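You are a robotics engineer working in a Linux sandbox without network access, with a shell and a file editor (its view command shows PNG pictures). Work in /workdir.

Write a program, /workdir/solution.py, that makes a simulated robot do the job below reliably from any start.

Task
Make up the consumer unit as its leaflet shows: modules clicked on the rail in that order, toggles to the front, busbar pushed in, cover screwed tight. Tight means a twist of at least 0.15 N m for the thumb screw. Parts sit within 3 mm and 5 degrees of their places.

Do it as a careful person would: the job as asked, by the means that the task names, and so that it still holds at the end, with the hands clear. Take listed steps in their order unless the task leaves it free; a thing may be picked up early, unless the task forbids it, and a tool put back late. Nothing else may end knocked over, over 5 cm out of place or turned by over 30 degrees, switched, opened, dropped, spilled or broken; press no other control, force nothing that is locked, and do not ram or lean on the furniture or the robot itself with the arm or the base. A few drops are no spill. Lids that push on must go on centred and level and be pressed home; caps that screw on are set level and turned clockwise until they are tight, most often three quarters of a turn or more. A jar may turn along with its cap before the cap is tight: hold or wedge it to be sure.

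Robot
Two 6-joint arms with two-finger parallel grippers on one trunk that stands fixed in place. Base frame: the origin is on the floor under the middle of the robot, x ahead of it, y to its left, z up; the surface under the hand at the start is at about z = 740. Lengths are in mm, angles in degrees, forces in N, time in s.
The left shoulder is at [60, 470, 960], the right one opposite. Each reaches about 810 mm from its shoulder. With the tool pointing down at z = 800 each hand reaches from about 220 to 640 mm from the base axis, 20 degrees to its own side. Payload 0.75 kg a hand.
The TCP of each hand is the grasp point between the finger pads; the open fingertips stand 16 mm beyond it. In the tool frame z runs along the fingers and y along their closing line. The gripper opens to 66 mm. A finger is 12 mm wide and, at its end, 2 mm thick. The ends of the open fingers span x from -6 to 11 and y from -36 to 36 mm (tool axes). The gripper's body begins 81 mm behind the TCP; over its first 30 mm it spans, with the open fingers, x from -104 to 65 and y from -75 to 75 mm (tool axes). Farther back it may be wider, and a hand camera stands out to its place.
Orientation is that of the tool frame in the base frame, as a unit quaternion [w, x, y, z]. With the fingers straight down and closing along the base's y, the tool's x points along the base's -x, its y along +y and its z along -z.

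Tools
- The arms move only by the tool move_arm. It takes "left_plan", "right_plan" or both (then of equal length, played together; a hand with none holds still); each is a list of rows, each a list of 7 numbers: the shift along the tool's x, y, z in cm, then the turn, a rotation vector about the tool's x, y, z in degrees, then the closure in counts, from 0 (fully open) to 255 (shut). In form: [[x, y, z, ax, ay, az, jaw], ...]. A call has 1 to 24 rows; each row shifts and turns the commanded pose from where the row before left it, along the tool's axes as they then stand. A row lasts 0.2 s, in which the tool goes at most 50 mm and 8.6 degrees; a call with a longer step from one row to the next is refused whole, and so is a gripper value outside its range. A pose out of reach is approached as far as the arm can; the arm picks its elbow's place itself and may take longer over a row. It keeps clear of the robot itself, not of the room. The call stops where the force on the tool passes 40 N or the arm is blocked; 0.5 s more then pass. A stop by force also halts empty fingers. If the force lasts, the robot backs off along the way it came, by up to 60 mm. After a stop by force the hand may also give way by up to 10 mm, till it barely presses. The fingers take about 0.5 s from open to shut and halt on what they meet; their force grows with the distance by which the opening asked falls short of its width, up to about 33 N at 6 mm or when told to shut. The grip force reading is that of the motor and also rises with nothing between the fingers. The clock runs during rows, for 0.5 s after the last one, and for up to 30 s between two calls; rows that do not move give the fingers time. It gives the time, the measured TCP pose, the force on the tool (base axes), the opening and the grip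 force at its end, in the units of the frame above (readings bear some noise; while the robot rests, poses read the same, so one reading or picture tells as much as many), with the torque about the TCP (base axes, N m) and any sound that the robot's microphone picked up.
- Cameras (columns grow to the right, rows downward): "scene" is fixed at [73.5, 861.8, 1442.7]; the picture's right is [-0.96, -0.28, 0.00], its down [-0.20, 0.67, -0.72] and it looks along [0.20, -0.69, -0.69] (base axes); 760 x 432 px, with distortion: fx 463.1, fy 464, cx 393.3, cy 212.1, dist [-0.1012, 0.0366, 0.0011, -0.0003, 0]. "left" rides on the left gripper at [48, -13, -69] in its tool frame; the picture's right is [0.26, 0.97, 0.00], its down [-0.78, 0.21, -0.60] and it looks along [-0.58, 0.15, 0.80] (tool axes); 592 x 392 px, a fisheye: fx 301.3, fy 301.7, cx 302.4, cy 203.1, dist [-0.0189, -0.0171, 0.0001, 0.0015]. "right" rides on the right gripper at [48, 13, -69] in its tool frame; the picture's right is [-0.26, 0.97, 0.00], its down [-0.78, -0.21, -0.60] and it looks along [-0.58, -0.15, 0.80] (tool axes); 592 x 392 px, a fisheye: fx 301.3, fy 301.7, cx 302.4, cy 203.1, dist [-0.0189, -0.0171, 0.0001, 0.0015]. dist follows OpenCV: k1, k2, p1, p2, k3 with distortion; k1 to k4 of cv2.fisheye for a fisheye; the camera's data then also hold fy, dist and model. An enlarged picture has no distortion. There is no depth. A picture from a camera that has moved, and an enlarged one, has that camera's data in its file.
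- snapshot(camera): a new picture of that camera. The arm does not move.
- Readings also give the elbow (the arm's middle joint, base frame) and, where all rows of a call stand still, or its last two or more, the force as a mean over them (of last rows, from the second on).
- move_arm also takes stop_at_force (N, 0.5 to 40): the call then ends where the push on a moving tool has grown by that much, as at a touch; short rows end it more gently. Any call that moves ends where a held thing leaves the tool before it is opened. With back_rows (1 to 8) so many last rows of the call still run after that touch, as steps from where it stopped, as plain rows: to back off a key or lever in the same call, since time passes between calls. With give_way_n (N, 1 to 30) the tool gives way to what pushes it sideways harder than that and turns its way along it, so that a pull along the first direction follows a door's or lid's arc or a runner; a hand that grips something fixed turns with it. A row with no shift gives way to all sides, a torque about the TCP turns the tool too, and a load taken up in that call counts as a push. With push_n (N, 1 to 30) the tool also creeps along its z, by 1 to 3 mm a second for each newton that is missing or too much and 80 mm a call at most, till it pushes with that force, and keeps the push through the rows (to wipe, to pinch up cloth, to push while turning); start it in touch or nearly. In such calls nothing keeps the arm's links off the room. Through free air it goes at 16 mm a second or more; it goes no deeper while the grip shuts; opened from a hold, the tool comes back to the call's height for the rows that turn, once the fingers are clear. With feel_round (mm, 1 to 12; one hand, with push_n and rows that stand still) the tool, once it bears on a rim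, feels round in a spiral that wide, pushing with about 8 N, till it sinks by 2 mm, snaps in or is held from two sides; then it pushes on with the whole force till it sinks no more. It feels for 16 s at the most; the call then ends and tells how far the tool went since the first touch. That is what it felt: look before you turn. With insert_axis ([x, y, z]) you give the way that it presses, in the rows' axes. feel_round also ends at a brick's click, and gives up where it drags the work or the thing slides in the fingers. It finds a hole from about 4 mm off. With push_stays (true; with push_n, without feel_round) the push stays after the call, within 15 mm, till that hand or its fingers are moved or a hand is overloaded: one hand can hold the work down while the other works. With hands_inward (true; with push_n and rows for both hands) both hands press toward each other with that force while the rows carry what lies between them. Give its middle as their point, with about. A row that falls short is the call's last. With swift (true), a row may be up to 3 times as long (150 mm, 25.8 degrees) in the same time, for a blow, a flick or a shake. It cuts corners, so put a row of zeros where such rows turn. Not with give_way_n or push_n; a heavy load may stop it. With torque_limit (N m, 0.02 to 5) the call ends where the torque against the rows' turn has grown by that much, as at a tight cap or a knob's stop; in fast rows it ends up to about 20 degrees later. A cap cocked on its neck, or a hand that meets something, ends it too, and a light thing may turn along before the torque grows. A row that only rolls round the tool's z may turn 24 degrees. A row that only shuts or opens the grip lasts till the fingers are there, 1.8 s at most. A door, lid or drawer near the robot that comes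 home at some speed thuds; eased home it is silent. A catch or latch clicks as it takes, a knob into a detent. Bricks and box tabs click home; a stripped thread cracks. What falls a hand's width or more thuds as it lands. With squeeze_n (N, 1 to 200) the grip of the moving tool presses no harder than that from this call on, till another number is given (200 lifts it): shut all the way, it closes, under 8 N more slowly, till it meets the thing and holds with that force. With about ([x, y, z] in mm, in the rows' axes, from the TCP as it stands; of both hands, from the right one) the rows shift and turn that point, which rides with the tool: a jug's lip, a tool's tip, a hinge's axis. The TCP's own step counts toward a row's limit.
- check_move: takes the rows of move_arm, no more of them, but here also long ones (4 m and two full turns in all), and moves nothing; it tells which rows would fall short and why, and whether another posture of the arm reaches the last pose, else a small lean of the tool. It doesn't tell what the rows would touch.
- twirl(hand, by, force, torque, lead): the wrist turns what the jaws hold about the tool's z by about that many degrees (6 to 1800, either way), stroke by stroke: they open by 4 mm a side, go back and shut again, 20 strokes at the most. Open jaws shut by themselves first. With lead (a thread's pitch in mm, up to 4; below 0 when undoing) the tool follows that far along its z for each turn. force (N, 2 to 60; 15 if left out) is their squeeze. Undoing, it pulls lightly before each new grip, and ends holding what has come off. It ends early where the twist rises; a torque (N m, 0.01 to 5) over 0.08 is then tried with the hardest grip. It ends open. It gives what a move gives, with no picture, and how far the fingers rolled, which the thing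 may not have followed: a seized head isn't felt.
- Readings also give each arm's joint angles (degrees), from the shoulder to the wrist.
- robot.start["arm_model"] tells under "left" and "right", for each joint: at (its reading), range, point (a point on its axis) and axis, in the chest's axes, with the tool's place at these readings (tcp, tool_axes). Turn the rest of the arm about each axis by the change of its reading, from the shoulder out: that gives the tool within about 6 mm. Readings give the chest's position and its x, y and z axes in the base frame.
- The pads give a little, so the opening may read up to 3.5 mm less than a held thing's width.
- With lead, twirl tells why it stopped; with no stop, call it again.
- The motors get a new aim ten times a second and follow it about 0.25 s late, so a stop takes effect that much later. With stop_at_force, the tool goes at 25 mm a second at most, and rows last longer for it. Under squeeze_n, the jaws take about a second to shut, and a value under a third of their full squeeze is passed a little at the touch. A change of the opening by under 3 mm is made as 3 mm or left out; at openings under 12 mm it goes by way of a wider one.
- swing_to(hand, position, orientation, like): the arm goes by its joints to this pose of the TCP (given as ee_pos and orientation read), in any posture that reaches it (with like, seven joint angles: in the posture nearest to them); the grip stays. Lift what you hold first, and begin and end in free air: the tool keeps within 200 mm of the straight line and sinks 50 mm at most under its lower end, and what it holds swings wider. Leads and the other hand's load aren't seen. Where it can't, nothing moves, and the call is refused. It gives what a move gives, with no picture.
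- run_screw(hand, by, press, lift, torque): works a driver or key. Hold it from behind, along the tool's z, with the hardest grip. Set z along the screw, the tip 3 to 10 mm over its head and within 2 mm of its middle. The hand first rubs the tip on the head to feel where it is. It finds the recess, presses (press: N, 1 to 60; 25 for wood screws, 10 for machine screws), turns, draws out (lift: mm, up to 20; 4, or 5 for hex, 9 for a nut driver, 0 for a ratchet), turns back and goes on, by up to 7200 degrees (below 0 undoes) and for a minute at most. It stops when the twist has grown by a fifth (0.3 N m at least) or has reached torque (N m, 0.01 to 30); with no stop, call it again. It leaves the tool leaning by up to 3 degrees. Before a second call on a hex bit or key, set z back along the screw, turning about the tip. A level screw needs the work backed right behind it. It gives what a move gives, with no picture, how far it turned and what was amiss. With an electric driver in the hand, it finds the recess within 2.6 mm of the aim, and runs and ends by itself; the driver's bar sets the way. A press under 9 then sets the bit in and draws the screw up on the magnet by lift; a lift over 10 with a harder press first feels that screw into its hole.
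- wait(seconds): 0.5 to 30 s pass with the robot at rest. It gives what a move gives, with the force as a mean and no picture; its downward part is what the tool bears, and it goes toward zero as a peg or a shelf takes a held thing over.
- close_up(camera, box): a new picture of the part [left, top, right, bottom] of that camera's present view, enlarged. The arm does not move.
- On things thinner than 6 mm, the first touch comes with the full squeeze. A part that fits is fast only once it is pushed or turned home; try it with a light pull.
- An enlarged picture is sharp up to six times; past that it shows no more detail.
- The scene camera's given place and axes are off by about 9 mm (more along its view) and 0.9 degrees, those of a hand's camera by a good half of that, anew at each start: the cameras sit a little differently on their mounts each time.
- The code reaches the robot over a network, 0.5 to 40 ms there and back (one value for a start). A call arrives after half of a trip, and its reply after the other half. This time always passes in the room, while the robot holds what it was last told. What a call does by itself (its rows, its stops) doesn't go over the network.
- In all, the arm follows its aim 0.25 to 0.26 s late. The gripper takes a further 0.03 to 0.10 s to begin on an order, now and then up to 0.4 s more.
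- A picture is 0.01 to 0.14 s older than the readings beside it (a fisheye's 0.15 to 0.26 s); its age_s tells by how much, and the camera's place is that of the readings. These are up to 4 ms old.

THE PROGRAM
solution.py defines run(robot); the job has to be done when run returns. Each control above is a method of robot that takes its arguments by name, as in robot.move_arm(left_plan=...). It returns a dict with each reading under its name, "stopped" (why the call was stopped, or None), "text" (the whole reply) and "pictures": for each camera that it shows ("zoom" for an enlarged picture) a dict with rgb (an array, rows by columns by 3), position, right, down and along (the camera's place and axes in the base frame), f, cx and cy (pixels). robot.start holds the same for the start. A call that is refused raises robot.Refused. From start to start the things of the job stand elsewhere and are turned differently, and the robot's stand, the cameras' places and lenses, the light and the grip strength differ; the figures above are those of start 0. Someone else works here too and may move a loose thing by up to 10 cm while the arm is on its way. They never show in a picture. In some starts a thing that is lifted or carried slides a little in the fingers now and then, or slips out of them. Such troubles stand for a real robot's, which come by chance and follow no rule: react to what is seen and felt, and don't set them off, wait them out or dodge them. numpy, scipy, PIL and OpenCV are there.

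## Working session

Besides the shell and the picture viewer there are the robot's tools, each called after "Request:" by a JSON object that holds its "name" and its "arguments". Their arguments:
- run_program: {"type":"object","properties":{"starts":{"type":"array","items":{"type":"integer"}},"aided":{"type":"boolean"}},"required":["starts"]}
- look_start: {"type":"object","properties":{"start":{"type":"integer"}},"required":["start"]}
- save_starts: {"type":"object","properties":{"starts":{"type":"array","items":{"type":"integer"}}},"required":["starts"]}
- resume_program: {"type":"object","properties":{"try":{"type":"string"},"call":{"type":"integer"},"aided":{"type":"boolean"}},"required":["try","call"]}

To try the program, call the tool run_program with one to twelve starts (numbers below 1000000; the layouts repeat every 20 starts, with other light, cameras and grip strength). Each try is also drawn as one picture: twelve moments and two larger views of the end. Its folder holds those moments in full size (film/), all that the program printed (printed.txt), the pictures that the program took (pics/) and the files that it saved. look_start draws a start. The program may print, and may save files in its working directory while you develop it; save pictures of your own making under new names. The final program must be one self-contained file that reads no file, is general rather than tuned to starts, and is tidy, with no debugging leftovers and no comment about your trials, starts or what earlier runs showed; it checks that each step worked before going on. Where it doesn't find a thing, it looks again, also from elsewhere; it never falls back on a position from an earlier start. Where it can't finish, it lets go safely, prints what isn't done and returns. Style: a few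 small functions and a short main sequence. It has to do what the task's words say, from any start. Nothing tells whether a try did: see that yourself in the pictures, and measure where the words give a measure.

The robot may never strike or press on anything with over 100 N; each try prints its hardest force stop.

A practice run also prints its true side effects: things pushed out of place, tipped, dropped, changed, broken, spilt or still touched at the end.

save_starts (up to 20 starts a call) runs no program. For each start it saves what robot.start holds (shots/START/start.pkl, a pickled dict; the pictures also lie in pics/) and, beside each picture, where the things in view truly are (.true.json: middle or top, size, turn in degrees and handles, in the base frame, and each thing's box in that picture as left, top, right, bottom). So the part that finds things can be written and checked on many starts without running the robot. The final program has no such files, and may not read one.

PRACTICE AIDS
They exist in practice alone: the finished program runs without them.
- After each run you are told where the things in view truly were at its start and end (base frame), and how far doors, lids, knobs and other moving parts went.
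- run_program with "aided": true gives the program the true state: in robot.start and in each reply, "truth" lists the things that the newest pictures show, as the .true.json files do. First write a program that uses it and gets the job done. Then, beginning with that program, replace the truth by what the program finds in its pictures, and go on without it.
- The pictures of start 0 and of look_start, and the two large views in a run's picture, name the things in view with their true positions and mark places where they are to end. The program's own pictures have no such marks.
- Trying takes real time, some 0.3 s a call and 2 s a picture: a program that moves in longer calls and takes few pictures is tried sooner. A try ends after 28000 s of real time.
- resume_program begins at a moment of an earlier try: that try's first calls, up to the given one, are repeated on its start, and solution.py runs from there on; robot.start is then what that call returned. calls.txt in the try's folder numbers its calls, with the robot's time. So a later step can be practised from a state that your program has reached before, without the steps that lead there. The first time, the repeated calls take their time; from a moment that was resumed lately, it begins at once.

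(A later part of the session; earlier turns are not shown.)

```bash
cd /workdir; cat src/detect.py src/vis.py src/calib.py
```

```text
from calib import *


# ---------------------------------------------------------------- finding things

class EdgeMaps:
    """The edges of several views, laid on level planes over a patch of the bench and sorted by bearing."""
    BINS, RIM = 12, 90

    def __init__(self, views, low, high, cell):
        self.low, self.cell, self.planes = np.array(low, float), cell, {}
        self.size = np.int32((high - self.low) / cell) + 1
        self.views = [(view, *self.outline(view)) for view in views]

    @staticmethod
    def outline(view):
        """The view's mask of what the hand leaves free, and rays to its edges and a step along them."""
        def rays(uv):
            return np.c_[(uv - view.centre) / view.f, np.ones(len(uv))] @ view.pose[:3, :3].T

        h, w = view.img.shape[:2]
        grid = np.stack(np.meshgrid(np.arange(4, w, 8), np.arange(4, h, 8)), -1)
        free = view.shows(view.pose[:3, 3] + 200 * rays(grid.reshape(-1, 2))).reshape(grid.shape[:2])
        free = cv2.resize(cv2.erode(np.float32(free), np.ones((3, 3))), (w, h))
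        slope = np.stack([cv2.Sobel(view.img, cv2.CV_32F, 1 - k, k) / 4 for k in (0, 1)], -1)
        slope = np.take_along_axis(slope, norm(slope, axis=3).argmax(2)[..., None, None], 2)[:, :, 0]
        v, u = np.nonzero(cv2.Canny(np.int16(1000 * slope[..., 0]), np.int16(1000 * slope[..., 1]), 35, 50, L2gradient=True) * (free > 0.5))
        size, along = norm(slope[v, u], axis=1), unit_vector(slope[v, u])[:, ::-1] * [1, -1]
        order = np.argsort(size)
        return free, rays(np.c_[u, v])[order], rays(np.c_[u, v] + along)[order], (size ** 2 / (size ** 2 + 0.08 ** 2))[order]

    def plane(self, z):
        """By bearing and cell, from 0 to 4: how well the views agree on an edge at this height."""
        if z not in self.planes:
            w, h = self.size + 2 * self.RIM
            origin = self.low - self.RIM * self.cell
            total, cover = np.zeros((self.BINS, h, w), np.float32), np.zeros((h, w), np.float32)
            for view, free, at, ahead, strength in self.views:
                eye = view.pose[:3, 3]
                a, b = ((eye + r * ((z - eye[2]) / r[:, 2:].clip(None, -0.2)) - [*origin, 0]) / self.cell for r in (at, ahead))
                ok = ((a[:, :2] > 0) & (a[:, :2] < [w - 1, h - 1])).all(1) & (at[:, 2] < -0.2)
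                bearing = np.arctan2(*(b - a)[ok, 1::-1].T) / np.pi * self.BINS
                marks = np.zeros_like(total)
                for k in np.floor(bearing), np.ceil(bearing):
                    marks[np.int32(k) % self.BINS, np.int32(a[ok, 1] + 0.5), np.int32(a[ok, 0] + 0.5)] = strength[ok]
                total += [cv2.dilate(m, np.ones((3, 3))) for m in marks]
                K = np.array([[view.f, 0, view.centre[0]], [0, view.f, view.centre[1]], [0, 0, 1]])
                H = K @ view.pose[:3, :3].T @ np.c_[np.eye(3, 2) * self.cell, [*origin, z] - eye]
                cover += cv2.warpPerspective(free, H, (int(w), int(h)), flags=cv2.WARP_INVERSE_MAP)
            total /= cover.clip(1)
            self.planes[z] = np.uint8((total - 0.6 * cv2.blur(total.mean(0), (5, 5))).clip(0, 0.8) * 5 + 0.5)
        return self.planes[z]

    def sweep(self, thing, level, tumbled=False):
        """The poses of the thing on a level, best first by the edges that they meet."""
        (w, h), shape = self.size, thing.shape
        best, which, poses = np.zeros((h, w), np.float32), np.zeros((h, w), int), []
        for rest in thing.tumbles() if tumbled else [*thing.rests, *thing.stands]:
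            rest = shift(*-apply(rest, thing.middle)[:2], level) @ rest
            P, D = apply(rest, shape.P), shape.D @ rest[:3, :3].T
            seen = np.flatnonzero(shape.seen_from(apply(inv(rest), [0, 0, level + 350])) & (np.abs(D[:, 2]) < 0.75))
            bearings = unit_vector(D[seen, :2])
            share = np.cumsum(1 / (np.abs(bearings @ bearings.T) > 0.9).sum(1) ** tumbled)
            seen = seen[np.searchsorted(share, np.linspace(0, share[-1], 60))]
            planes = [self.plane(z) for z in 2 * self.cell * np.round(P[seen, 2] / (2 * self.cell))]
            for yaw in np.linspace(0, 360, 2 * int(1.6 * norm(P[seen, :2], axis=1).max() / self.cell + 6), endpoint=False):
                cells = np.int32(apply(turn(z=yaw), P[seen])[:, :2] / self.cell + self.RIM + 0.5)
                bins = np.int32(np.round((np.degrees(np.arctan2(D[seen, 1], D[seen, 0])) + yaw) / 180 * self.BINS)) % self.BINS
                total = np.zeros((h, w), np.uint8)
                for plane, k, (i, j) in zip(planes, bins, cells):
                    total += plane[k, j:j + h, i:i + w]
                better = total > best
                best[better], which[better] = total[better], len(poses)
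                poses.append(turn(z=yaw) @ rest)
        rank = best + cv2.GaussianBlur(best, (0, 0), 1) / 240
        j, i = np.nonzero(rank == cv2.dilate(rank, np.ones((7, 7))))
        order = np.argsort(-rank[j, i])[:400]
        return [shift(*(self.low + self.cell * np.array([i, j]))) @ poses[which[j, i]] for j, i in zip(j[order], i[order])]


def lookalikes(thing, T):
    """A pose and those that may be taken for it: turned half round and, for the busbar, off by a tooth."""
    frames = [T @ shift(*thing.middle), shift(*apply(T, thing.middle))][:1 if T[2, 2] > 0.99 else 2]
    return [G @ echo for G in (T, *(F @ turn(z=180) @ inv(F) @ T for F in frames)) for echo in (np.eye(4), *thing.echoes)]


def spot(view, thing, near):
    """The best fit of a large thing within 250 mm of a point, in a view whose pose is only roughly known."""
    poses = EdgeMaps([view], near[:2] - 250, near[:2] + 250, 3.0).sweep(thing, near[2])[:3]
    return max((best_fit(view, thing.shape, T, (5, 5, 10, 3, 3, 2), tries=8) for pose in poses for T in lookalikes(thing, pose)),
               key=lambda r: r[1])


def confirm(views, thing, T, others):
    """Fits the thing near T in the views that show it. Gives its pose, its score and, best first, each view with its own fit."""
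    hull = apply(T, thing.corners)
    views = sorted(views, key=lambda view: norm(view.pose[:2, 3] - T[:2, 3]) / 1000 - view.shows(hull).mean())[:3]
    sights = [(view, thing.shape) for view in views if view.shows(hull).mean() > 0.45]
    if not sights:
        return T, 0.0, []
    for _ in range(3):
        before, frame = T, shift(*apply(T, thing.middle))
        T, score = fit(sights, T, leeway(T, (3, 3, 2, 5, 5, 5), frame), (8, 5, 3), others)
        if score < 0.5 or norm(gap(before, T)[3:]) < 3:
            break
    fits = [fit([sight], T, leeway(T, (2, 2, 1, 0.5, 0.5, 1), frame), (4, 3), others) for sight in sights]
    fits = sorted(zip(fits, sights), key=lambda r: -r[0][1])
    scores = [score for (_, score), _ in fits]
    return T, (scores[0] + sum(scores)) / (len(scores) + 1), [(view, G) for (G, _), (view, _) in fits]


HUES = {'red': (2, -1, -1), 'yellow': (3, 2, -5), 'green': (-1, 2, -1), 'blue': (-1, 0, 1)}
SHADES = {'screw': (box_corners((-4, -4, 20), (4, 4, 24)), -2.0, -0.4),
          'busbar': ([(x, 0, 10) for x in range(-56, 57, 16)], -0.9, -0.15),
          'blank': ([(0, y, 62) for y in (-15, -5, 5, 15)] + [(0, y, 42) for y in (-34, 34)], -0.35, 1.0)}


def in_shade(view, thing, T, others):
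    """Whether a colourless thing at T shows as the grey that it should be, against the picture's white."""
    if thing.name not in SHADES:
        return True
    points, darkest, brightest = SHADES[thing.name]
    P = apply(T, points)[view.shows(apply(T, points), others)]
    if 2 * len(P) < len(points):
        return False
    shade = np.median(view.sample(view.project(P)[None])[0], 0) - np.percentile(view.img[::8, ::8], 99, (0, 1))
    return darkest < shade.mean() < brightest and np.ptp(shade) < 0.27


def name_of(view, thing, T, others):
    """What a thing of this shape at T is, if the view tells: modules go by their toggles' colours."""
    if thing.name not in (*HUES, 'black', 'blank'):
        return thing.name
    half, _, top = thing.corners[-1]
    xs = (half - 5) * unit_vector(apply(inv(T), view.pose[:3, 3]))[0] + np.array([-1.5, 0, 1.5])
    toggle = apply(T, list(product(xs, [-12.4, -11.4, -10.4, *[11.4, 12.4, 13.4] * (thing.name == 'blank')], [top - 4])))
    body = apply(T, list(product(xs, np.linspace(10, 21, 6), [NOSE_TOP - 2])))
    if not view.shows(np.r_[toggle, body], others).all():
        return None
    toggle, body = (view.sample(view.project(P)[None])[0] for P in (toggle, body))
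    tint = toggle.mean(0) - np.percentile(body, 85, axis=0)
    name_of.tint = tint  # dev
    hues = unit_vector(np.array(list(HUES.values()))) @ tint
    if hues.max() > 0.13 - 0.1 * min(tint.mean(), 0):
        return list(HUES)[hues.argmax()]
    return 'black' if tint.mean() < -0.4 else 'blank'


def voted_name(seen, thing, others):
    """The name that most of the views give, or else the first of them."""
    names = [name_of(view, thing, T, others) for view, T in seen if in_shade(view, thing, T, others)]
    return max(filter(None, names), key=names.count, default=None)


def hole_votes(views, blank, near, others):
    """How many more views tell that the blank has its terminal's hole at its front than at its back."""
    votes = 0
    for view in views:
        T, score = fit([(view, blank.shape)], near, leeway(near, (3, 3, 1, 0.5, 0.5, 1)), (8, 5, 3), others)
        slant = unit_vector(apply(inv(T), view.pose[:3, 3]))[1]
        P = apply(T, list(product((-7, -2, 2, 7), [np.sign(slant) * 41], (21, 23, 25))))
        if score > 0.8 and abs(slant) > 0.27 and view.shows(P, others).all():
            contrast = view.sample(view.project(P)[None]).reshape(4, -1).mean(1) @ [0.5, -0.5, -0.5, 0.5]
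            votes += np.sign(slant) * (int(contrast < 0.01) - int(contrast > 0.07))
    return votes


def overlaps(thing, T, others):
    """Whether the thing at T would stand in the room of one of the others."""
    core = apply(T, thing.middle + np.r_[0.6 * (thing.corners - thing.middle), [[0, 0, 0]]])
    return any(((P > other.corners[0] - 1) & (P < other.corners[-1] + 1)).all(1).any()
               for other in others for P in [apply(inv(other.pose), core)])


def rested(thing, T, board):
    """The pose with the thing set level if it nearly is, and set on the board or the table if it nearly is."""
    def ground(P):
        return board.pose[2, 3] - BOARD_HEIGHT * (np.abs(apply(inv(board.pose), P)) > board.corners[-1] + 3)[..., :2].any(-1)

    middle, P = shift(*apply(T, thing.middle)), apply(T, thing.shape.P)
    height = (P[:, 2] - ground(P)).min()
    for rest in *thing.rests, *thing.stands:
        up = (T @ inv(rest))[:3, 2]
        if up[2] > np.cos(np.radians(20 if thing.name == 'screw' else 5)):
            T = middle @ swing(up, [0, 0, 1]) @ inv(middle) @ T
            height = (T @ inv(rest))[2, 3] - ground(middle[:3, 3])
    return shift(z=-height * (height < 8)) @ T
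from geo import *


# ---------------------------------------------------------------- pictures and edge fits

class View:
    """An enlarged picture, its camera's pose, and the (shape, pose) pairs that may hide things."""

    def __init__(self, pic, pose, blockers=()):
        self.rgb = np.asarray(pic['rgb'])
        self.img = cv2.GaussianBlur(np.log(self.rgb.astype(np.float32) + 25), (0, 0), 0.8)
        self.f, self.centre = pic['f'], np.array([pic['cx'], pic['cy']])
        self.pose, self.blockers = pose, list(blockers)

    def project(self, P):
        P = (P - self.pose[:3, 3]) @ self.pose[:3, :3]
        return P[..., :2] / np.maximum(P[..., 2:], 1e-3) * self.f + self.centre

    def inside(self, uv):
        return ((uv > 3) & (uv < np.array(self.rgb.shape[1::-1]) - 4)).all(-1)

    def sample(self, uv):
        return cv2.remap(self.img, uv.astype(np.float32), None, cv2.INTER_LINEAR, borderMode=cv2.BORDER_REPLICATE)

    def shows(self, P, others=()):
        """Which of the points are in the picture and not hidden."""
        ok = self.inside(self.project(P))
        for shape, T in [*self.blockers, *others]:
            back = inv(T)
            ok[ok] = ~shape.hides(apply(back, P[ok]), apply(back, self.pose[:3, 3]), 0.6)
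        return ok


class Shape:
    """Edge samples and solid boxes of a thing. Loops run anticlockwise as seen; their tone tells
    whether the inside is darker (-1), brighter (+1), either (0), or by which colour it differs.
    Samples on a round face carry its normal and count only where they lie on the outline."""

    def __init__(self):
        self.P, self.D, self.N, self.tone = np.zeros((4, 0, 3))
        self.boxes = np.zeros((0, 2, 3))

    def add(self, P, D, tone, normal=0.0):
        self.P = np.r_[self.P, P]
        self.D = np.r_[self.D, np.broadcast_to(D, P.shape)]
        self.N = np.r_[self.N, np.broadcast_to(normal, P.shape)]
        self.tone = np.r_[self.tone, np.broadcast_to(tone if np.ndim(tone) else np.array([0.5, 0.5, 1]) * tone, P.shape)]

    def path(self, points, tone=0, step=2.5, normal=0.0):
        points = np.array(points, float)
            n = max(1, int(norm(b - a) / step))
            self.add(a + np.outer((np.arange(n) + 1) / (n + 1), b - a), unit_vector(b - a), tone, normal)

    def rect(self, x0, x1, y0, y1, z, tone=0, step=2.5):
        self.path([(x0, y0, z), (x1, y0, z), (x1, y1, z), (x0, y1, z), (x0, y0, z)], tone, step)

    def ring(self, x, y, z, r, tone=0, n=12):
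        a = np.arange(n) * 2 * np.pi / n
        self.add(np.c_[x + r * np.cos(a), y + r * np.sin(a), z + 0 * a], np.c_[-np.sin(a), np.cos(a), 0 * a], tone)

    def solid(self, x0, x1, y0, y1, z0, z1):
        self.boxes = np.r_[self.boxes, [np.sort([[x0, y0, z0], [x1, y1, z1]], axis=0)]]

    def block(self, x0, x1, y0, y1, z0, z1, tone=0, step=2.5):
        """A solid box with its top and upright edges."""
        self.solid(x0, x1, y0, y1, z0, z1)
        self.rect(*sorted([x0, x1]), *sorted([y0, y1]), z1, tone, step)
        for x in x0, x1:
            for y in y0, y1:
                self.path([(x, y, z0), (x, y, z1)], 0, step)

    def cylinder(self, r, z0, z1, step=1.5):
        for a in np.radians(np.arange(0, 360, 15)):
            x, y = r * np.cos(a), r * np.sin(a)
            self.path([(x, y, z0), (x, y, z1)], 0, step, np.array([x, y, 0]) / r)
            if x > 0.01 and y > 0.01:
                self.solid(-0.95 * x, 0.95 * x, -0.95 * y, 0.95 * y, z0, z1)

    def join(self, other, offset):
        """Takes in another shape that has been fixed to this one at an offset."""
        self.add(other.P + offset, other.D, other.tone, other.N)
        self.boxes = np.r_[self.boxes, other.boxes + offset]
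        buried = ((self.P[:, None] > self.boxes[:, 0] + 0.2) & (self.P[:, None] < self.boxes[:, 1] - 0.2)).all(2).any(1)
        self.P, self.D, self.N, self.tone = (a[~buried] for a in (self.P, self.D, self.N, self.tone))

    def solids(self):
        """The same shape without its edges."""
        bare = Shape()
        bare.boxes = self.boxes
        return bare

    def hides(self, P, eye, grow):
        """Which points lie behind one of the boxes, as seen from the eye."""
        ray = (eye - P)[:, None] + 1e-9
        a, b = (self.boxes[:, 0] - grow - P[:, None]) / ray, (self.boxes[:, 1] + grow - P[:, None]) / ray
        near, far = np.minimum(a, b).max(2), np.maximum(a, b).min(2)
        return ((near < far) & (far > 0) & (near < 1)).any(1)

    def seen_from(self, eye):
        """Which samples face the eye."""
        on_outline = np.abs((self.N * unit_vector(eye - self.P)).sum(1)) < 0.14
        return on_outline & ~self.hides(self.P, eye, -0.15)


def visible(view, shape, T, others):
    """Which samples of the shape at T the view shows."""
    ok = shape.seen_from(apply(inv(T), view.pose[:3, 3]))
    ok[ok] = view.shows(apply(T, shape.P[ok]), others)
    return ok


def edge_marks(view, shape, T, others, reach):
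    """For each visible sample: its place on the shape, the edge's normal in the picture, and the
    places along that normal and the strengths of the three best edges within reach pixels."""
    ok = visible(view, shape, T, others)
    uv = view.project(apply(T, shape.P))
    along = view.project(apply(T, shape.P + 0.5 * shape.D)) - uv
    length = norm(along, axis=1)
    ok &= length > 0.25 * np.median(length)
    if not ok.any():
        return np.zeros((0, 3)), np.zeros((0, 2)), np.zeros((0, 3)), np.zeros((0, 3))
    uv, along, tone = uv[ok], along[ok] / length[ok, None], shape.tone[ok, None]
    normal = np.c_[along[:, 1], -along[:, 0]]
    steps = np.arange(-reach - 2, reach + 3)
    line = uv[:, None] + steps[:, None] * normal[:, None]
    profile = sum(view.sample(line + s * along[:, None]) for s in (-2, 0, 2)) / 3
    slope = profile[:, 2:] - profile[:, :-2]
    size = norm(slope, axis=2)
    left, mid, right = size[:, :-2], size[:, 1:-1], size[:, 2:]
    strength = ((mid >= left) & (mid > right)) * mid ** 2 / (mid ** 2 + 0.06 ** 2) * (0.7 + np.minimum(mid, 0.3))
    strength = strength * np.where((slope[:, 1:-1] * tone).sum(2) < 0, 1 - np.abs(tone).max(2), 1)
    place = steps[2:-2] + 0.5 * (left - right) / np.minimum(left - 2 * mid + right, -1e-6)
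    best = np.argsort(-strength / (1 + (steps[2:-2] / (2 * reach)) ** 2), axis=1)[:, :3]
    place = np.take_along_axis(place, best, 1) + (uv * normal).sum(1, keepdims=True)
    return shape.P[ok], normal, place, np.take_along_axis(strength, best, 1)


def edge_rows(view, T, marks, sigma):
    """Soft matches of samples to their edges: miss in pixels, weight, and pixels per gap of T."""
    P, normal, place, strength = marks
    P = apply(T, P)
    now = (view.project(P) * normal).sum(1)
    miss = place - now[:, None]
    w = strength * np.exp(-0.5 * np.minimum((miss / sigma) ** 2, 60))
    total = w.sum(1)
    slope = np.stack([(view.project(P + 0.05 * e) * normal).sum(1) - now for e in np.eye(3)], 1) / 0.05
    return np.c_[(w * miss).sum(1) / (total + 1e-12), total / (total + 0.25),
                 slope, np.radians(np.cross(P - T[:3, 3], slope))]


def leeway(T, spread, frame=None):
    """The gaps of T that go with a spread in mm and degrees along and about a frame's axes, as columns."""
    frame = shift(*T[:3, 3]) if frame is None else frame
    A = np.kron(np.eye(2), frame[:3, :3])
    A[:3, 3:] = np.radians(np.cross(frame[:3, :3].T, T[:3, 3] - frame[:3, 3])).T
    return A * spread


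def fit(sights, T, loose, reaches=(10, 5, 3), others=(), anchor=None):
    """Refines a pose T on the edges in (view, shape) pairs. It is drawn toward the anchor, the
    less the more leeway it has. Gives the pose and the share of edges found."""
    anchor = T if anchor is None else anchor
    stiff = np.linalg.inv(loose @ loose.T)

    def rows(sigma):
        return np.vstack([edge_rows(view, T, m, sigma) for (view, _), m in zip(sights, marks)])

    for reach in reaches:
        marks = [edge_marks(view, shape, T, others, reach) for view, shape in sights]
        if sum(len(m[0]) for m in marks) < 15:
            return T, 0.0
        for sigma in np.geomspace(0.6 * reach, max(0.7, 0.2 * reach), 4):
            r = rows(sigma)
            weighed = r[:, 2:].T * r[:, 1] / (1.5 * sigma) ** 2 * min(1, 400 / reach / len(r))
            T = nudge(T, np.linalg.solve(weighed @ r[:, 2:] + stiff, weighed @ r[:, 0] + stiff @ gap(T, anchor)))
    return T, rows(0.9)[:, 1].mean() / 0.8 - 0.004 * gap(T, anchor) @ stiff @ gap(T, anchor)


def best_fit(view, shape, T, spread, frame=None, tries=12, others=()):
    """The best of several fits that start round T; a clearly good one ends the search. A fit
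    gains nothing by hiding the shape."""
    loose, best, expected = leeway(T, spread, frame), (T, 0.0), visible(view, shape, T, others).sum()
    for i, step in enumerate(np.random.default_rng(0).normal(size=(tries, 6)) @ loose.T):
        found, score = fit([(view, shape)], nudge(T, 0.8 * step * (i > 0)), loose, (20, 10, 5, 3), others, T)
        score *= min(1, visible(view, shape, found, others).sum() / (0.8 * expected + 1))
        best = max(best, (found, score), key=lambda r: r[1])
        if best[1] > 0.88:
            break
    return best
from arm import *


# ---------------------------------------------------------------- calibration

def measure_fingers(arm):
    """Finds where the camera truly sits on the hand, from the fingers' edges."""
    sights = []
    for width in 25, 66:
        arm.grip(width)
        view = arm.picture([150, 90, 450, 390])
        view.pose, view.blockers = arm.read_mount, []
        sights.append((view, finger_shape(arm.width)))
    spread = 7, 5, 8, 0.4, 0.4, 0.4
    T, score = fit(sights, best_fit(*sights[0], np.eye(4), spread, tries=200)[0], np.diag(spread), anchor=np.eye(4))
    arm.mount = inv(T) @ arm.read_mount
    return score


def outlooks(arm, target, height, rng):
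    """Random tool poses, with their joint angles, that see the target from about that height, clear of the fingers."""
    ray = arm.mount[:3, :3] @ unit_vector(np.array([0, -0.33, 1]))
    for far in np.linspace(0, 1, 1500):
        eye = target + rng.uniform(-1, 1, 3) * [110 + 100 * far, 90 + 600 * far, 35 + 50 * far] + [0, 0, height + 50 * far]
        T = down((0, 0, 0), rng.uniform(-110, 110))
        T = swing(T[:3, :3] @ ray, unit_vector(target - eye)) @ T
        T[:3, 3] = eye - apply(T, arm.mount[:3, 3])
        near = norm(T[:3, 3] - 200 * T[:3, 2] - arm.chain.points[1]) < 575
        q = arm.postures(T) if near and T[2, 2] < 0.6 * far - 0.8 and 240 < T[0, 3] < 480 else np.zeros(6)
        if q[2] > 35 and q[4] > 25 and abs(q[3]) < 70 and abs(q[5]) < 110:
            yield T, q


def varied_outlooks(arm, target, rng):
    """Five outlooks with postures as unlike as can be, in an order of short ways."""
    found = list(islice(outlooks(arm, target, 290, rng), 30))
    chosen = found[:1]
    while len(chosen) < min(5, len(found)):
        chosen.append(max(found, key=lambda a: min(norm((a[1] - b[1]) * [1, 1, 1, 1, 1, 0.6]) for b in chosen)))
    return [T for T, q in sorted(chosen, key=lambda a: a[1][5] * np.sign(-arm.q[5]))]


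def overview(arm, target, rng):
    """Goes to a handy outlook and takes a wide picture of the target; gives a list that is empty where there is none."""
    found = list(islice(outlooks(arm, target, 360, rng), 12))
    if found:
        arm.go(min(found, key=lambda a: norm(a[1] - arm.q) + 0.5 * norm((a[0] @ arm.mount)[:2, 3] - target[:2]))[0])
    return [arm.picture([130, 0, 470, 260]) for _ in found[:1]]


def solve_offsets(arm, seen, T, known):
    """Sets the joint offsets so that the sightings (joints, pose in the tool) agree on one level
    pose near T, which may shift unless it is known. Gives that pose and the worst miss."""
    spread = np.r_[1.5, 1, 1, 2.5, 2.5, 4, [0.7] * 3, [0.25] * 3, np.array([50, 50, 8, 10]) * (0.01 if known else 1)]

    def misses(x):
        arm.offset, arm.flange = x[:6], nudge(np.eye(4), x[6:12])
        level = nudge(T, np.r_[x[12:15], 0, 0, x[15]])
        return level, np.array([gap(level, arm.pose_at(q) @ S) for q, S in seen]) / [0.7, 0.7, 0.7, 0.2, 0.2, 0.2]

    x = least_squares(lambda x: np.r_[misses(x)[1].ravel(), x / spread], np.zeros(16)).x
    level, miss = misses(x)
    return level, np.abs(miss).max()
```

```bash
cd /workdir; cat src/parts.py src/plan.py src/geo.py src/dbg.py; cat stub.py
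```

```text
from vis import *


# ---------------------------------------------------------------- the kit's parts
# Each has its origin under its middle, x along the rail to the right, y to the back, z up.

RAIL_Y, RAIL_TOP, WALL_TOP, RIB_TOP, POST_TOP = 15.0, 20.0, 21.8, 30.0, 60.0
POST_X, POST_Y = 85.0, -72.0
FOOT, SHOULDER, NOSE_TOP, NOSE = 5.5, 43.6, 63.3, 22.4
PITCH, SEAT_Z, TABLE, BOARD_HEIGHT, STAND_X = 18.0, 14.0, 740.0, 9.0, 172.0
COVER_TOP, HANDLE_X, HANDLE_Y, HANDLE_TOP = 41.3, 117.2, 3.0, 57.4


def unit_shape():
    s = Shape()
    s.rect(-125, 125, -95, 95, WALL_TOP, 0.7, 5)
    s.rect(-121.3, 121.3, -91.3, 91.3, WALL_TOP, -0.7, 5)
    s.solid(-125, 125, -95, 95, 0, 4)
    s.solid(-105, 105, RAIL_Y - 17.3, RAIL_Y + 17.3, RAIL_TOP - 2, RAIL_TOP)
    for a in -1, 1:
        s.solid(a * 125, a * 121.3, -95, 95, 0, WALL_TOP)
        s.solid(-125, 125, a * 95, a * 91.3, 0, WALL_TOP)
        s.solid(a * POST_X - 5, a * POST_X + 5, POST_Y - 5, POST_Y + 5, 0, POST_TOP)
        s.ring(a * POST_X, POST_Y, POST_TOP, 6.9, 0.7)
        s.ring(a * POST_X, POST_Y, POST_TOP, 2.6, -1)
        s.block(a * 100.1, a * 103.9, RAIL_Y - 22.3, RAIL_Y + 22.3, RAIL_TOP, 32.9)
        s.path([(-100, RAIL_Y + a * 17.3, RAIL_TOP), (100, RAIL_Y + a * 17.3, RAIL_TOP)], 0, 4)
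        s.solid(a * 15, a * 95, 71, 81, 0, 20)
    for x in range(-90, 91, 20):
        s.rect(x - 6, x + 6, RAIL_Y - 2.5, RAIL_Y + 2.5, RAIL_TOP, -1, 2)
    for x in -35, 50:
        s.block(x - 3.5, x + 3.5, -75.8, -27.4, 4, RIB_TOP, 0.5, 4)
    return s


@lru_cache
def module_shape(poles, plain=False):
    s, w = Shape(), poles * PITCH / 2 - 0.3
    s.block(-w, w, -41, 41, FOOT, SHOULDER)
    s.block(-w, w, -NOSE, NOSE, SHOULDER, NOSE_TOP)
    for a in -1, 1:
        s.solid(-w, w, a * 18.2, a * 41, 0, FOOT)
        s.path([(-w, a * 41, 0), (w, a * 41, 0)])
        for x in -w, w:
            s.path([(x, a * 41, FOOT), (x, a * 41, 0), (x, a * 18.2, 0), (x, a * 18.2, FOOT), (x, 0, FOOT)])
    if not plain:
        for x, y in product(PITCH * (np.arange(poles) - (poles - 1) / 2), (-32.2, 32.2)):
            s.ring(x, y, SHOULDER + 0.1, 4.1, -1)
        s.rect(1 - w, w - 1, -20.4, 8.4, NOSE_TOP, -1, 2)
        s.block(2.4 - w, w - 2.4, -15.2, -7.6, NOSE_TOP, 72, 0, 2)
    return s


def busbar_shape():
    s = Shape()
    s.solid(-65, 65, -6.9, 6.9, 0, 13.6)
    s.rect(-64.6, 64.6, -6.6, 6.6, 14, 0, 2)
    s.rect(-65, 65, -6.9, 6.9, 0.3, 0, 4)
    for x in PITCH * np.arange(-3, 4):
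        s.path([(x + 2, 7, 7.3), (x + 2, 16.7, 7.3), (x - 2, 16.7, 7.3), (x - 2, 7, 7.3)], 0, 1.2)
    return s


def cover_shape():
    s = Shape()
    s.rect(-125, 125, -95, 95, COVER_TOP, 0.5, 5)
    s.rect(-125, 125, -95, 95, 0, 0, 8)
    s.rect(-100.7, 100.7, -9.2, 39.1, COVER_TOP, 0, 5)
    s.rect(-54.7, 54.7, -66.7, -53.3, COVER_TOP, -1, 3)
    s.solid(-125, 125, -95, -9.2, 0, COVER_TOP)
    s.solid(-125, 125, 39.1, 95, 0, COVER_TOP)
    for a in -1, 1:
        s.solid(a * 100.7, a * 125, -95, 95, 0, COVER_TOP)
        s.ring(a * POST_X, POST_Y, COVER_TOP, 3.75, -1)
        s.block(a * (HANDLE_X - 5), a * (HANDLE_X + 5), HANDLE_Y - 21, HANDLE_Y + 21, COVER_TOP, HANDLE_TOP, -0.5)
    return s


@lru_cache
def screw_shape():
    s = Shape()
    for r, z0, z1 in (2, 0, 12), (6.5, 12, 16), (11.45, 16, 27):
        s.cylinder(r, z0, z1)
    for r, z in (6.5, 12), (11.35, 16), (11.35, 26.9), (10.4, 28):
        s.ring(0, 0, z, r, 0, int(3 * r))
    return s


def finger_shape(width):
    """Both fingers in the tool's frame."""
    s = Shape()
    for a in -1, 1:
        def at(x, y, z):
            return x, a * (width / 2 + y), z
        s.path([at(16.2, 4.7, -30), at(7.35, 0, 16.4)], 0, 2.3)
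        s.path([at(7.35, 0, 16.4), at(-2.35, -0.15, 16.1)], 0, 0.9)
        s.path([at(-2.35, -0.15, 16.1), at(-18.85, 4.33, -30)], 0, 2.3)
        s.path([at(7.35, 1.5, 16.4), at(16.5, 21.9, -30)], 0, 2.3)
        s.path([at(1.1, 1.7, -1.5), at(6.6, 4.7, -30)], 0, 2.8)
    return s


def finger_blocker(width):
    s = Shape()
    for a in -1, 1:
        for up in range(6, 79, 6):
            s.solid(-3 - 0.36 * up, 8 + 0.2 * up, a * width / 2, a * (width / 2 + 2 + 0.45 * up), 16.5 - up, 22.5 - up)
    return s


@lru_cache
def hand_points(width):
    """Points on the fingers, and in their rail, the camera, its bracket and the wrist, in the tool's frame."""
    up = np.array([0, 5, 12, 25, 40, 60])
    fingers = [np.c_[x, a * (width / 2 + y), 16.4 - up]
               for a in (-1, 1) for x in (-2.5 - 0.36 * up, 7.5 + 0.2 * up) for y in (0 * up, 2 + 0.45 * up)]
    body = [product((-25, 0, 25), np.linspace(-78, 78, 7), (-81, -103)), product((44, 67), (-27, 0, 27), (-68, -100)),
            product((-52, -78, -104), (-26, 0, 26), [-104]), product([-118], (-26, 0, 26), (-120, -145)),
            product((-38, 0, 38), (-36, 36), range(-110, -241, -26))]
    return np.vstack([*fingers, *map(list, body)])


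def board_shape():
    """The kit's board, with its top at z = 0, its two racks and its block for the screws."""
    s = Shape()
    s.rect(-420, 420, -150, 150, 0, 0, 8)
    s.solid(-420, 420, -150, 150, -BOARD_HEIGHT, 0)
    s.solid(163, 412, 40, 110, 0, 14)
    s.solid(163, 367, -95, -25, 0, 14)
    s.block(60, 143, 100, 130, 0, 14)
    return s


Grasp = namedtuple('Grasp', 'pose span opening cost final')


def grasps(tip, along, lean, span, opening, cost=0.0, final=False):
    """The two grasps, one for each side of the camera, that have the fingertips at tip and the
    fingers' flats along a bearing, with the hand leaning that way."""
    return [Grasp(shift(*tip) @ turn(z=along) @ turn(y=lean) @ down((0, 0, 0), yaw) @ shift(-2.5, 0, -16.4),
                  span, opening, cost, final) for yaw in (180, 0)]


class Thing:
    """A part with the ways to grip it, its last known pose, and the poses in which it is found: its
    rests on the board and, besides these, its stands. Its twins are the motions that change nothing,
    its echoes those that change little."""

    def __init__(self, name, shape, grasps=(), rests=(np.eye(4),), stands=(), twins=(np.eye(4),), echoes=()):
        self.name, self.shape, self.grasps, self.pose, self.lost = name, shape, grasps, None, True
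        self.rests, self.stands, self.twins, self.echoes = rests, stands, np.array(twins), echoes
        self.corners = box_corners(shape.P.min(0), shape.P.max(0))
        self.middle = self.corners.mean(0)
        self.size = norm(self.corners[-1] - self.middle)
        self.uses = defaultdict(int)            # by hand and grasp

    def tumbles(self):
        """Poses in which it may lie after a fall, leaning or lying on something else."""
        slopes, lifts = (range(0, 106, 15), (-4, 10)) if self.size < 62 else ((0, 12), (0, 12, 24, 36))
        turns = [turn(slope * np.cos(a), slope * np.sin(a)) for slope in slopes
                 for a in np.linspace(0, 2 * np.pi, int(24 * np.sin(np.radians(slope))) or 1, endpoint=False)]
        return [shift(z=lift - apply(T, self.shape.P)[:, 2].min()) @ T for T in turns for lift in lifts]


def module(name):
    poles = 2 if name in ('red', 'black') else 1
    w, ways = poles * PITCH / 2 - 0.3, []
    ways += grasps((3.5, 0, 49), 0, 0, 2 * NOSE, 62, 0, True)[:1] + grasps((0, 0, 48), 0, 0, 2 * NOSE, 62)[1:]
    for lean, z, cost in (22, 49, 1), (42, 50.5, 1.5), (55, 51, 2), (68, 52, 2), (90, 57.5, 5), (112, 59.5, 8):
        for side in -1, 1:
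            x = side * (max(w - 12, -2) if lean > 80 else -2)
            ways += grasps((x, 0, z), 0, side * lean, 2 * NOSE, 62, cost)
    for lean in 0, -22, 22, -45, 45:
        ways += grasps((0, 0, 40), 90, lean, 2 * w, 2 * w + 15, 3 + abs(lean) / 20)
    rests = [np.eye(4), shift(z=w) @ turn(y=90), shift(z=w) @ turn(y=-90)]
    return Thing(name, module_shape(poles, name == 'blank'), ways, rests)


def busbar():
    ways = [g for lean, x, opening in product((0, -20, 20, -38, 38), (-9, 9), (42, 19))
            for g in grasps((x, 0, 6), 0, lean, 13.5, opening, abs(lean) / 5 + 3 * (opening < 40), abs(lean) < 30)]
    return Thing('busbar', busbar_shape(), ways, echoes=[shift(-PITCH), shift(PITCH)])


def cover():
    ways = [g for side in (-1, 1) for z, opening, cost in ((2.5, 30, 0), (5, 17, 3))
            for g in grasps((side * HANDLE_X, HANDLE_Y, COVER_TOP + z), side * 90, 0, 11.5, opening, cost, True)]
    return Thing('cover', cover_shape(), ways)


def screw():
    ways = [g for lean, x, z in [(0, 0, 18), (15, -1, 18), (30, -1.5, 18.5), (45, -2, 19.5), (60, -3, 20.5), (90, -4, 22),
                                 (120, -3, 23.5), (135, -2, 24.5), (150, -1.5, 25), (180, 0, 25)]
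            for g in grasps((x, 0, z), 0, lean, 22.6, 36, min(lean, 90) / 15, lean < 65)]
    ways = [g._replace(final=g.final and g.pose[2, 0] > -0.3) for g in ways]        # else the camera would not see the post
    ways += [g._replace(pose=turn(z=90) @ shift(z=22) @ turn(x=90) @ g.pose) for g in grasps((0, 0, 7), 0, 0, 13.5, 26, 9)]
    rests = [shift(z=11.5) @ turn(y=-90), shift(z=28) @ turn(y=180)]
    return Thing('screw', screw_shape(), ways, rests, [shift(z=2)], [turn(z=a) for a in range(0, 360, 15)])
from detect import *


# ---------------------------------------------------------------- planning grasps and regrasps

CARRY, HOVER, REGRASP = 102, 90, 10         # heights over the board for loads and fingertips; the cost of a regrasp


class Relief:
    """The heights of all that stands on the bench, widened by a margin."""
    CELL, ORIGIN = 2.0, np.array([0, -800])

    def __init__(self, board, things):
        self.level = board.pose[2, 3]
        xy = np.stack(np.meshgrid(np.arange(450), np.arange(900)), -1) * self.CELL + self.ORIGIN
        behind = (xy - board.pose[:2, 3]) @ board.pose[:2, 1] - 185
        self.heights = np.float32(self.level - BOARD_HEIGHT + 1.4 * behind.clip(0))      # the table and the leaflet
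        self.heights[xy[..., 0] < STAND_X] = self.level + 90                            # the robot's stand
        for thing in board, *things:
            for low, high in *thing.shape.boxes, thing.corners[[0, -1]] * [1, 1, 0.05]:
                P, mask = apply(thing.pose, box_corners(low, high)), np.zeros(self.heights.shape, np.uint8)
                cv2.fillConvexPoly(mask, cv2.convexHull(np.int32(np.round((P[:, :2] - self.ORIGIN) / self.CELL))), 1)
                np.maximum(self.heights, P[:, 2].max(), out=self.heights, where=mask > 0)
        self.maps = np.array([cv2.dilate(self.heights, np.ones((n, n))) for n in (3, 9)])

    def under(self, P, wide=False):
        ij = np.int32((P[..., :2] - self.ORIGIN) / self.CELL + 0.5).clip(0, np.array(self.heights.shape[::-1]) - 1)
        return self.maps[np.int8(wide), ij[..., 1], ij[..., 0]]


def backed_off(T, floor):
    """Tool poses drawn back along the fingers till their tips are above the floor."""
    T, fall = T.copy(), np.maximum(-T[..., 2, 2], 0.6)
    T[..., :3, 3] -= T[..., :3, 2] * np.maximum((floor - T[..., 2, 3]) / fall + 16.4, 30)[..., None]
    return T


def grasp_costs(arm, thing, G, opening, poses, relief, fingers=True):
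    """How awkward the grasp G is with the thing at each of the poses; infinite where it can't be made.
    Without fingers, only the rest of the hand has to keep clear."""
    T, cost = poses @ G, np.full(len(poses), np.inf)
    which = np.flatnonzero(T[:, 2, 2] < -0.35)
    lifted = T[which]
    lifted[:, 2, 3] += relief.level + CARRY - apply(poses[which], thing.corners)[..., 2].min(1)
    q = np.array([arm.postures(P) for P in (T[which], lifted, backed_off(T[which], relief.level + HOVER))])
    q, which = q[:, np.isfinite(q).all((0, 2))], which[np.isfinite(q).all((0, 2))]
    points = hand_points(opening)[fingers | (hand_points(opening)[:, 2] < -30)]
    P, need = apply(T[which], points), np.interp(points[:, 2], [-81, 0], [10, 1.5])
    strain = np.maximum.reduce([36 - q[..., 2], 25 - q[..., 4], np.abs(q[..., 3]) - 70, np.abs(q[..., 5]) - 155, 0 * q[..., 0]])
    awkward = np.polyval([1 / 15, 1 / 5, 0], strain.max(0).clip(0, 16)) + np.abs(q[0, :, 3::2]).sum(1) / 500
    awkward += 1.5 * (P[..., 2] - relief.under(P, wide=True) < need).any(1) + 40 * (T[which, 2, 2] + 0.56).clip(0)
    cost[which] = np.where((P[..., 2] - relief.under(P, points[:, 2] < -60) < need).any(1), np.inf, awkward)
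    return cost


def free_places(thing, board, relief):
    """Poses in which the thing can be put down on the board or just beside it, and how cramped each is."""
    grid = np.array([board.pose @ shift(x, y) for x in range(-400, 521, 20) for y in range(-133, 140, 10)])
    grid[:, 2, 3] = relief.under(grid[:, :3, 3])
    grid = grid[grid[:, 2, 3] < relief.level + 1]
    places, costs = [], []
    for rest, cost in [*zip(thing.rests, (0, 2, 2)), *((stand, 60) for stand in thing.stands)]:
        low, high = apply(rest, thing.corners).min(0), apply(rest, thing.corners).max(0)
        middle, half = (low + high) / 2 * [1, 1, 0], (high - low) / 2 + 3
        foot = np.array(list(product(*(np.linspace(-h, h, int(h / 6) + 2) for h in half[:2]), [0])))
        for yaw in range(0, 360, 30):
            P = apply(grid @ turn(z=yaw), foot)
            flat = (np.abs(relief.under(P) - P[..., 2]) < 1).all(1)
            P = P[flat]
            places.append(grid[flat] @ turn(z=yaw) @ shift(*-middle) @ rest)
            costs.append(1.5 * (relief.under(P, wide=True) > P[..., 2] + 1).any(1) + 2 * (P[:, 0, 2] < relief.level - 1) + cost)
    return np.concatenate(places), np.concatenate(costs)


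def plan_grasp(arms, thing, goal, board, relief):
    """The best next grasp toward having the thing in the first arm's hand, fit to go to the goal; with no
    goal, toward having it elsewhere. Gives the arm, the grasp and, unless that is the last one, places to
    put it down with their costs. Gives None where there is no way."""
    ways = list(product(arms, thing.grasps))

    def costs(poses):
        return np.array([grasp_costs(arm, thing, g.pose, g.opening, poses, relief) + g.cost for arm, g in ways])

    def last_cost(arm, g):
        if arm is not arms[0] or not g.final:
            return np.inf
        return 0 if goal is None else grasp_costs(arm, thing, g.pose, g.opening, goal @ thing.twins, relief, False).min()

    now, last = costs(thing.pose @ thing.twins), np.array([last_cost(*way) for way in ways])
    worn = np.array([4 * thing.uses[arm.hand, g.pose.tobytes()] for arm, g in ways])
    here, onward = now.min(1) + worn, np.full(len(ways), np.inf)
    direct = onward if goal is None else last
    if REGRASP < (here + direct).min() and here.min() < np.inf:
        places, cramp = free_places(thing, board, relief)
        there = costs(places) + (worn * np.isinf(last))[:, None]
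        for _ in range(3):
            worth = (there + np.minimum(last, onward)[:, None]).min(0) + cramp + REGRASP
            onward = (there + worth).min(1, initial=np.inf)
    total = here + np.minimum(direct, onward)
    best = total.argmin()
    if np.isinf(total[best]):
        return None
    thing.pose = thing.pose @ thing.twins[now[best].argmin()]
    return *ways[best], None if direct[best] <= onward[best] else (places, worth)
from collections import defaultdict, namedtuple
from functools import lru_cache
from itertools import islice, product

import cv2
import numpy as np
from numpy.linalg import norm
from scipy.optimize import least_squares
from scipy.spatial.transform import Rotation


# ---------------------------------------------------------------- rigid motions

def turn(x=0.0, y=0.0, z=0.0):
    """The 4x4 pose of a rotation vector in degrees."""
    T = np.eye(4)
    T[:3, :3] = cv2.Rodrigues(np.radians([x, y, z]).astype(float))[0]
    return T


def shift(x=0.0, y=0.0, z=0.0):
    T = np.eye(4)
    T[:3, 3] = x, y, z
    return T


def inv(T):
    out = np.eye(4)
    out[:3, :3] = T[:3, :3].T
    out[:3, 3] = -T[:3, :3].T @ T[:3, 3]
    return out


def apply(T, points):
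    """The points as moved by a pose, or by each of a stack of poses."""
    moved = np.asarray(points, float) @ np.swapaxes(T[..., :3, :3], -1, -2)
    return moved + (T[:3, 3] if T.ndim == 2 else T[..., None, :3, 3])


def rotvec(T):
    return np.degrees(Rotation.from_matrix(T[:3, :3]).as_rotvec())


def gap(A, B):
    """Shift (mm) and turn (degrees) that lead from pose A to pose B, in the outer axes."""
    return np.r_[B[:3, 3] - A[:3, 3], rotvec(B @ inv(A))]


def nudge(T, step):
    """The pose that lies at the given gap from T."""
    out = turn(*step[3:]) @ T
    out[:3, 3] = T[:3, 3] + step[:3]
    return out


def yaw_of(T):
    return np.degrees(np.arctan2(T[1, 0], T[0, 0]))


def levelled(T, z):
    return shift(*T[:2, 3], z) @ turn(z=yaw_of(T))


def box_corners(low, high):
    return np.array(list(product(*zip(low, high))), float)


def unit_vector(v):
    return v / np.linalg.norm(v, axis=-1, keepdims=True)


def swing(a, b):
    """The shortest turn that takes one unit vector to another."""
    axis = np.cross(a, b)
    return turn(*np.degrees(axis / (norm(axis) + 1e-12) * np.arctan2(norm(axis), np.dot(a, b))))


def down(place, yaw, tilt=0.0, roll=0.0):
    """The tool pointing down, its camera looking toward yaw; tilt swings the fingers that way."""
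    return shift(*place) @ turn(z=yaw) @ turn(y=180 - tilt) @ turn(x=roll)
"""development hooks: logging of moves and overlays of fits"""
import pickle,time,os,sys,json
import vis,arm
from arm import *
np.set_printoptions(precision=2,suppress=True,linewidth=220)
N=[0]; cv2.setNumThreads(0)
def draw(view,items,others=(),scale=1):
    im=np.ascontiguousarray((255*(view.rgb[:,:,::-1]/255.)**.8).astype(np.uint8))
    for shape,T in items:
        m=edge_marks(view,shape,T,[o for o in list(items)+list(others) if o[1] is not T],3)
        if not len(m[0]): continue
        w=edge_rows(view,T,m,0.9)[:,1]
        for p,ww in zip(view.project(apply(T,m[0])),w): cv2.circle(im,(int(round(p[0]*16)),int(round(p[1]*16))),16,(0,255,0) if ww>.4 else (255,0,255),-1,cv2.LINE_AA,4)
    return im
def show(view,items,tag='',others=()):
    N[0]+=1; os.makedirs('ov',exist_ok=True)
    cv2.imwrite(f'ov/{N[0]:03d}_{tag}.jpg',draw(view,items,others),[1,88]); return N[0]
def truth(robot,name,k=0):
    t=[t for t in robot.start['truth'] if t['name']==name][k]
    return shift(*t['centre'][:2],t['foot_top_z'][0])@turn(z=t['yaw'])
def pv(T): return np.r_[T[:3,3],rotvec(T@turn(z=-yaw_of(T)))[:2],yaw_of(T)]
class Cap(Exception): pass
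class Proxy:
    """counts calls, logs replies"""
    def __init__(s,robot,n=0): s.r=robot; s.n=n; s.cap=1e9; s.start=robot.start; s.Refused=robot.Refused; s.f=open('calls.log','w'); s.g=open('truth.log','w')
    def __getattr__(s,name):
        def f(**kw):
            t=time.time(); r=getattr(s.r,name)(**kw); s.n+=1
            if name=='close_up' and r.get('truth'): s.truth=r['truth']; print(json.dumps([s.n,N[0],r['truth']]),file=s.g,flush=True)
            if name not in('close_up','snapshot','check_move'):
                h=kw.get('hand') or ('left' if 'left_plan' in kw else 'right' if 'right_plan' in kw else 'left')
                extra={k:v for k,v in r.items() if not k.startswith(('left','right','chest','stopped in','stops so')) and k not in('t','text','pictures','truth') and v}
                opts={k:(len(v) if k.endswith('plan') else v) for k,v in kw.items()}
                print(s.n,r['t'],name,opts,r[h+'_ee_pos'],'F',r[h+'_wrist_force'],'M',r[h+'_ft_torque'],'w',r[h+'_grip_width'],r[h+'_grip_force'],extra or '',file=s.f,flush=True)
                if r['t']>s.cap: s.cap=1e9; raise Cap()
            return r
        return f
LOGF=[]
def log(*a):
    if not LOGF: LOGF.append(open('dev.log','w'))
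    print(*a,file=LOGF[0],flush=True)
class Pk(pickle.Pickler):
    def persistent_id(s,o): return 'robot' if isinstance(o,Proxy) else None
def checkpoint(robot,name,state):
    with open(f'ck_{name}.pkl','wb') as f: pickle.dump((robot.n,N[0]),f); Pk(f).dump(state)
    log('CHECKPOINT',name,'call',robot.n)
def restore(robot,path):
    class U(pickle.Unpickler):
        def persistent_load(s,p): return robot
    with open(path,'rb') as f:
        robot.n,N[0]=pickle.load(f); return U(f).load()
def pic(path):
    import json
    j=json.load(open(path+'.json')); j['rgb']=cv2.imread(path+'.png')[:,:,::-1]
    return View(j,camera_pose(j))
def parfit(views,make,par,names,Ts,spread,rounds=3,step=.4):
    """coordinate search on shape parameters; one pose per view"""
    par=dict(par)
    def sc(p):
        sh=make(**p); out=[fit([(v,sh)],T,spread,(5,3)) for v,T in zip(views,Ts)]
        return np.mean([o[1] for o in out]),[o[0] for o in out]
    best,Ts=sc(par)
    for r in range(rounds):
        for n in names:
            for d in (step,-step,3*step,-3*step):
                while True:
                    p=dict(par); p[n]+=d; s,T2=sc(p)
                    if s>best+1e-4: best,par,Ts=s,p,T2
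                    else: break
        step/=2
    return par,best,Ts
KEPT=[]
def keep(tag,a,v):
    KEPT.append(dict(tag=tag,hand=a.hand,pose=v.pose,tool=a.pose,width=a.width,rgb=v.rgb,f=v.f,c=v.centre)); return len(KEPT)
import sys; sys.path.insert(0,'/workdir/src')
from exp import *
def run(robot): work(robot,leaf=True)
```

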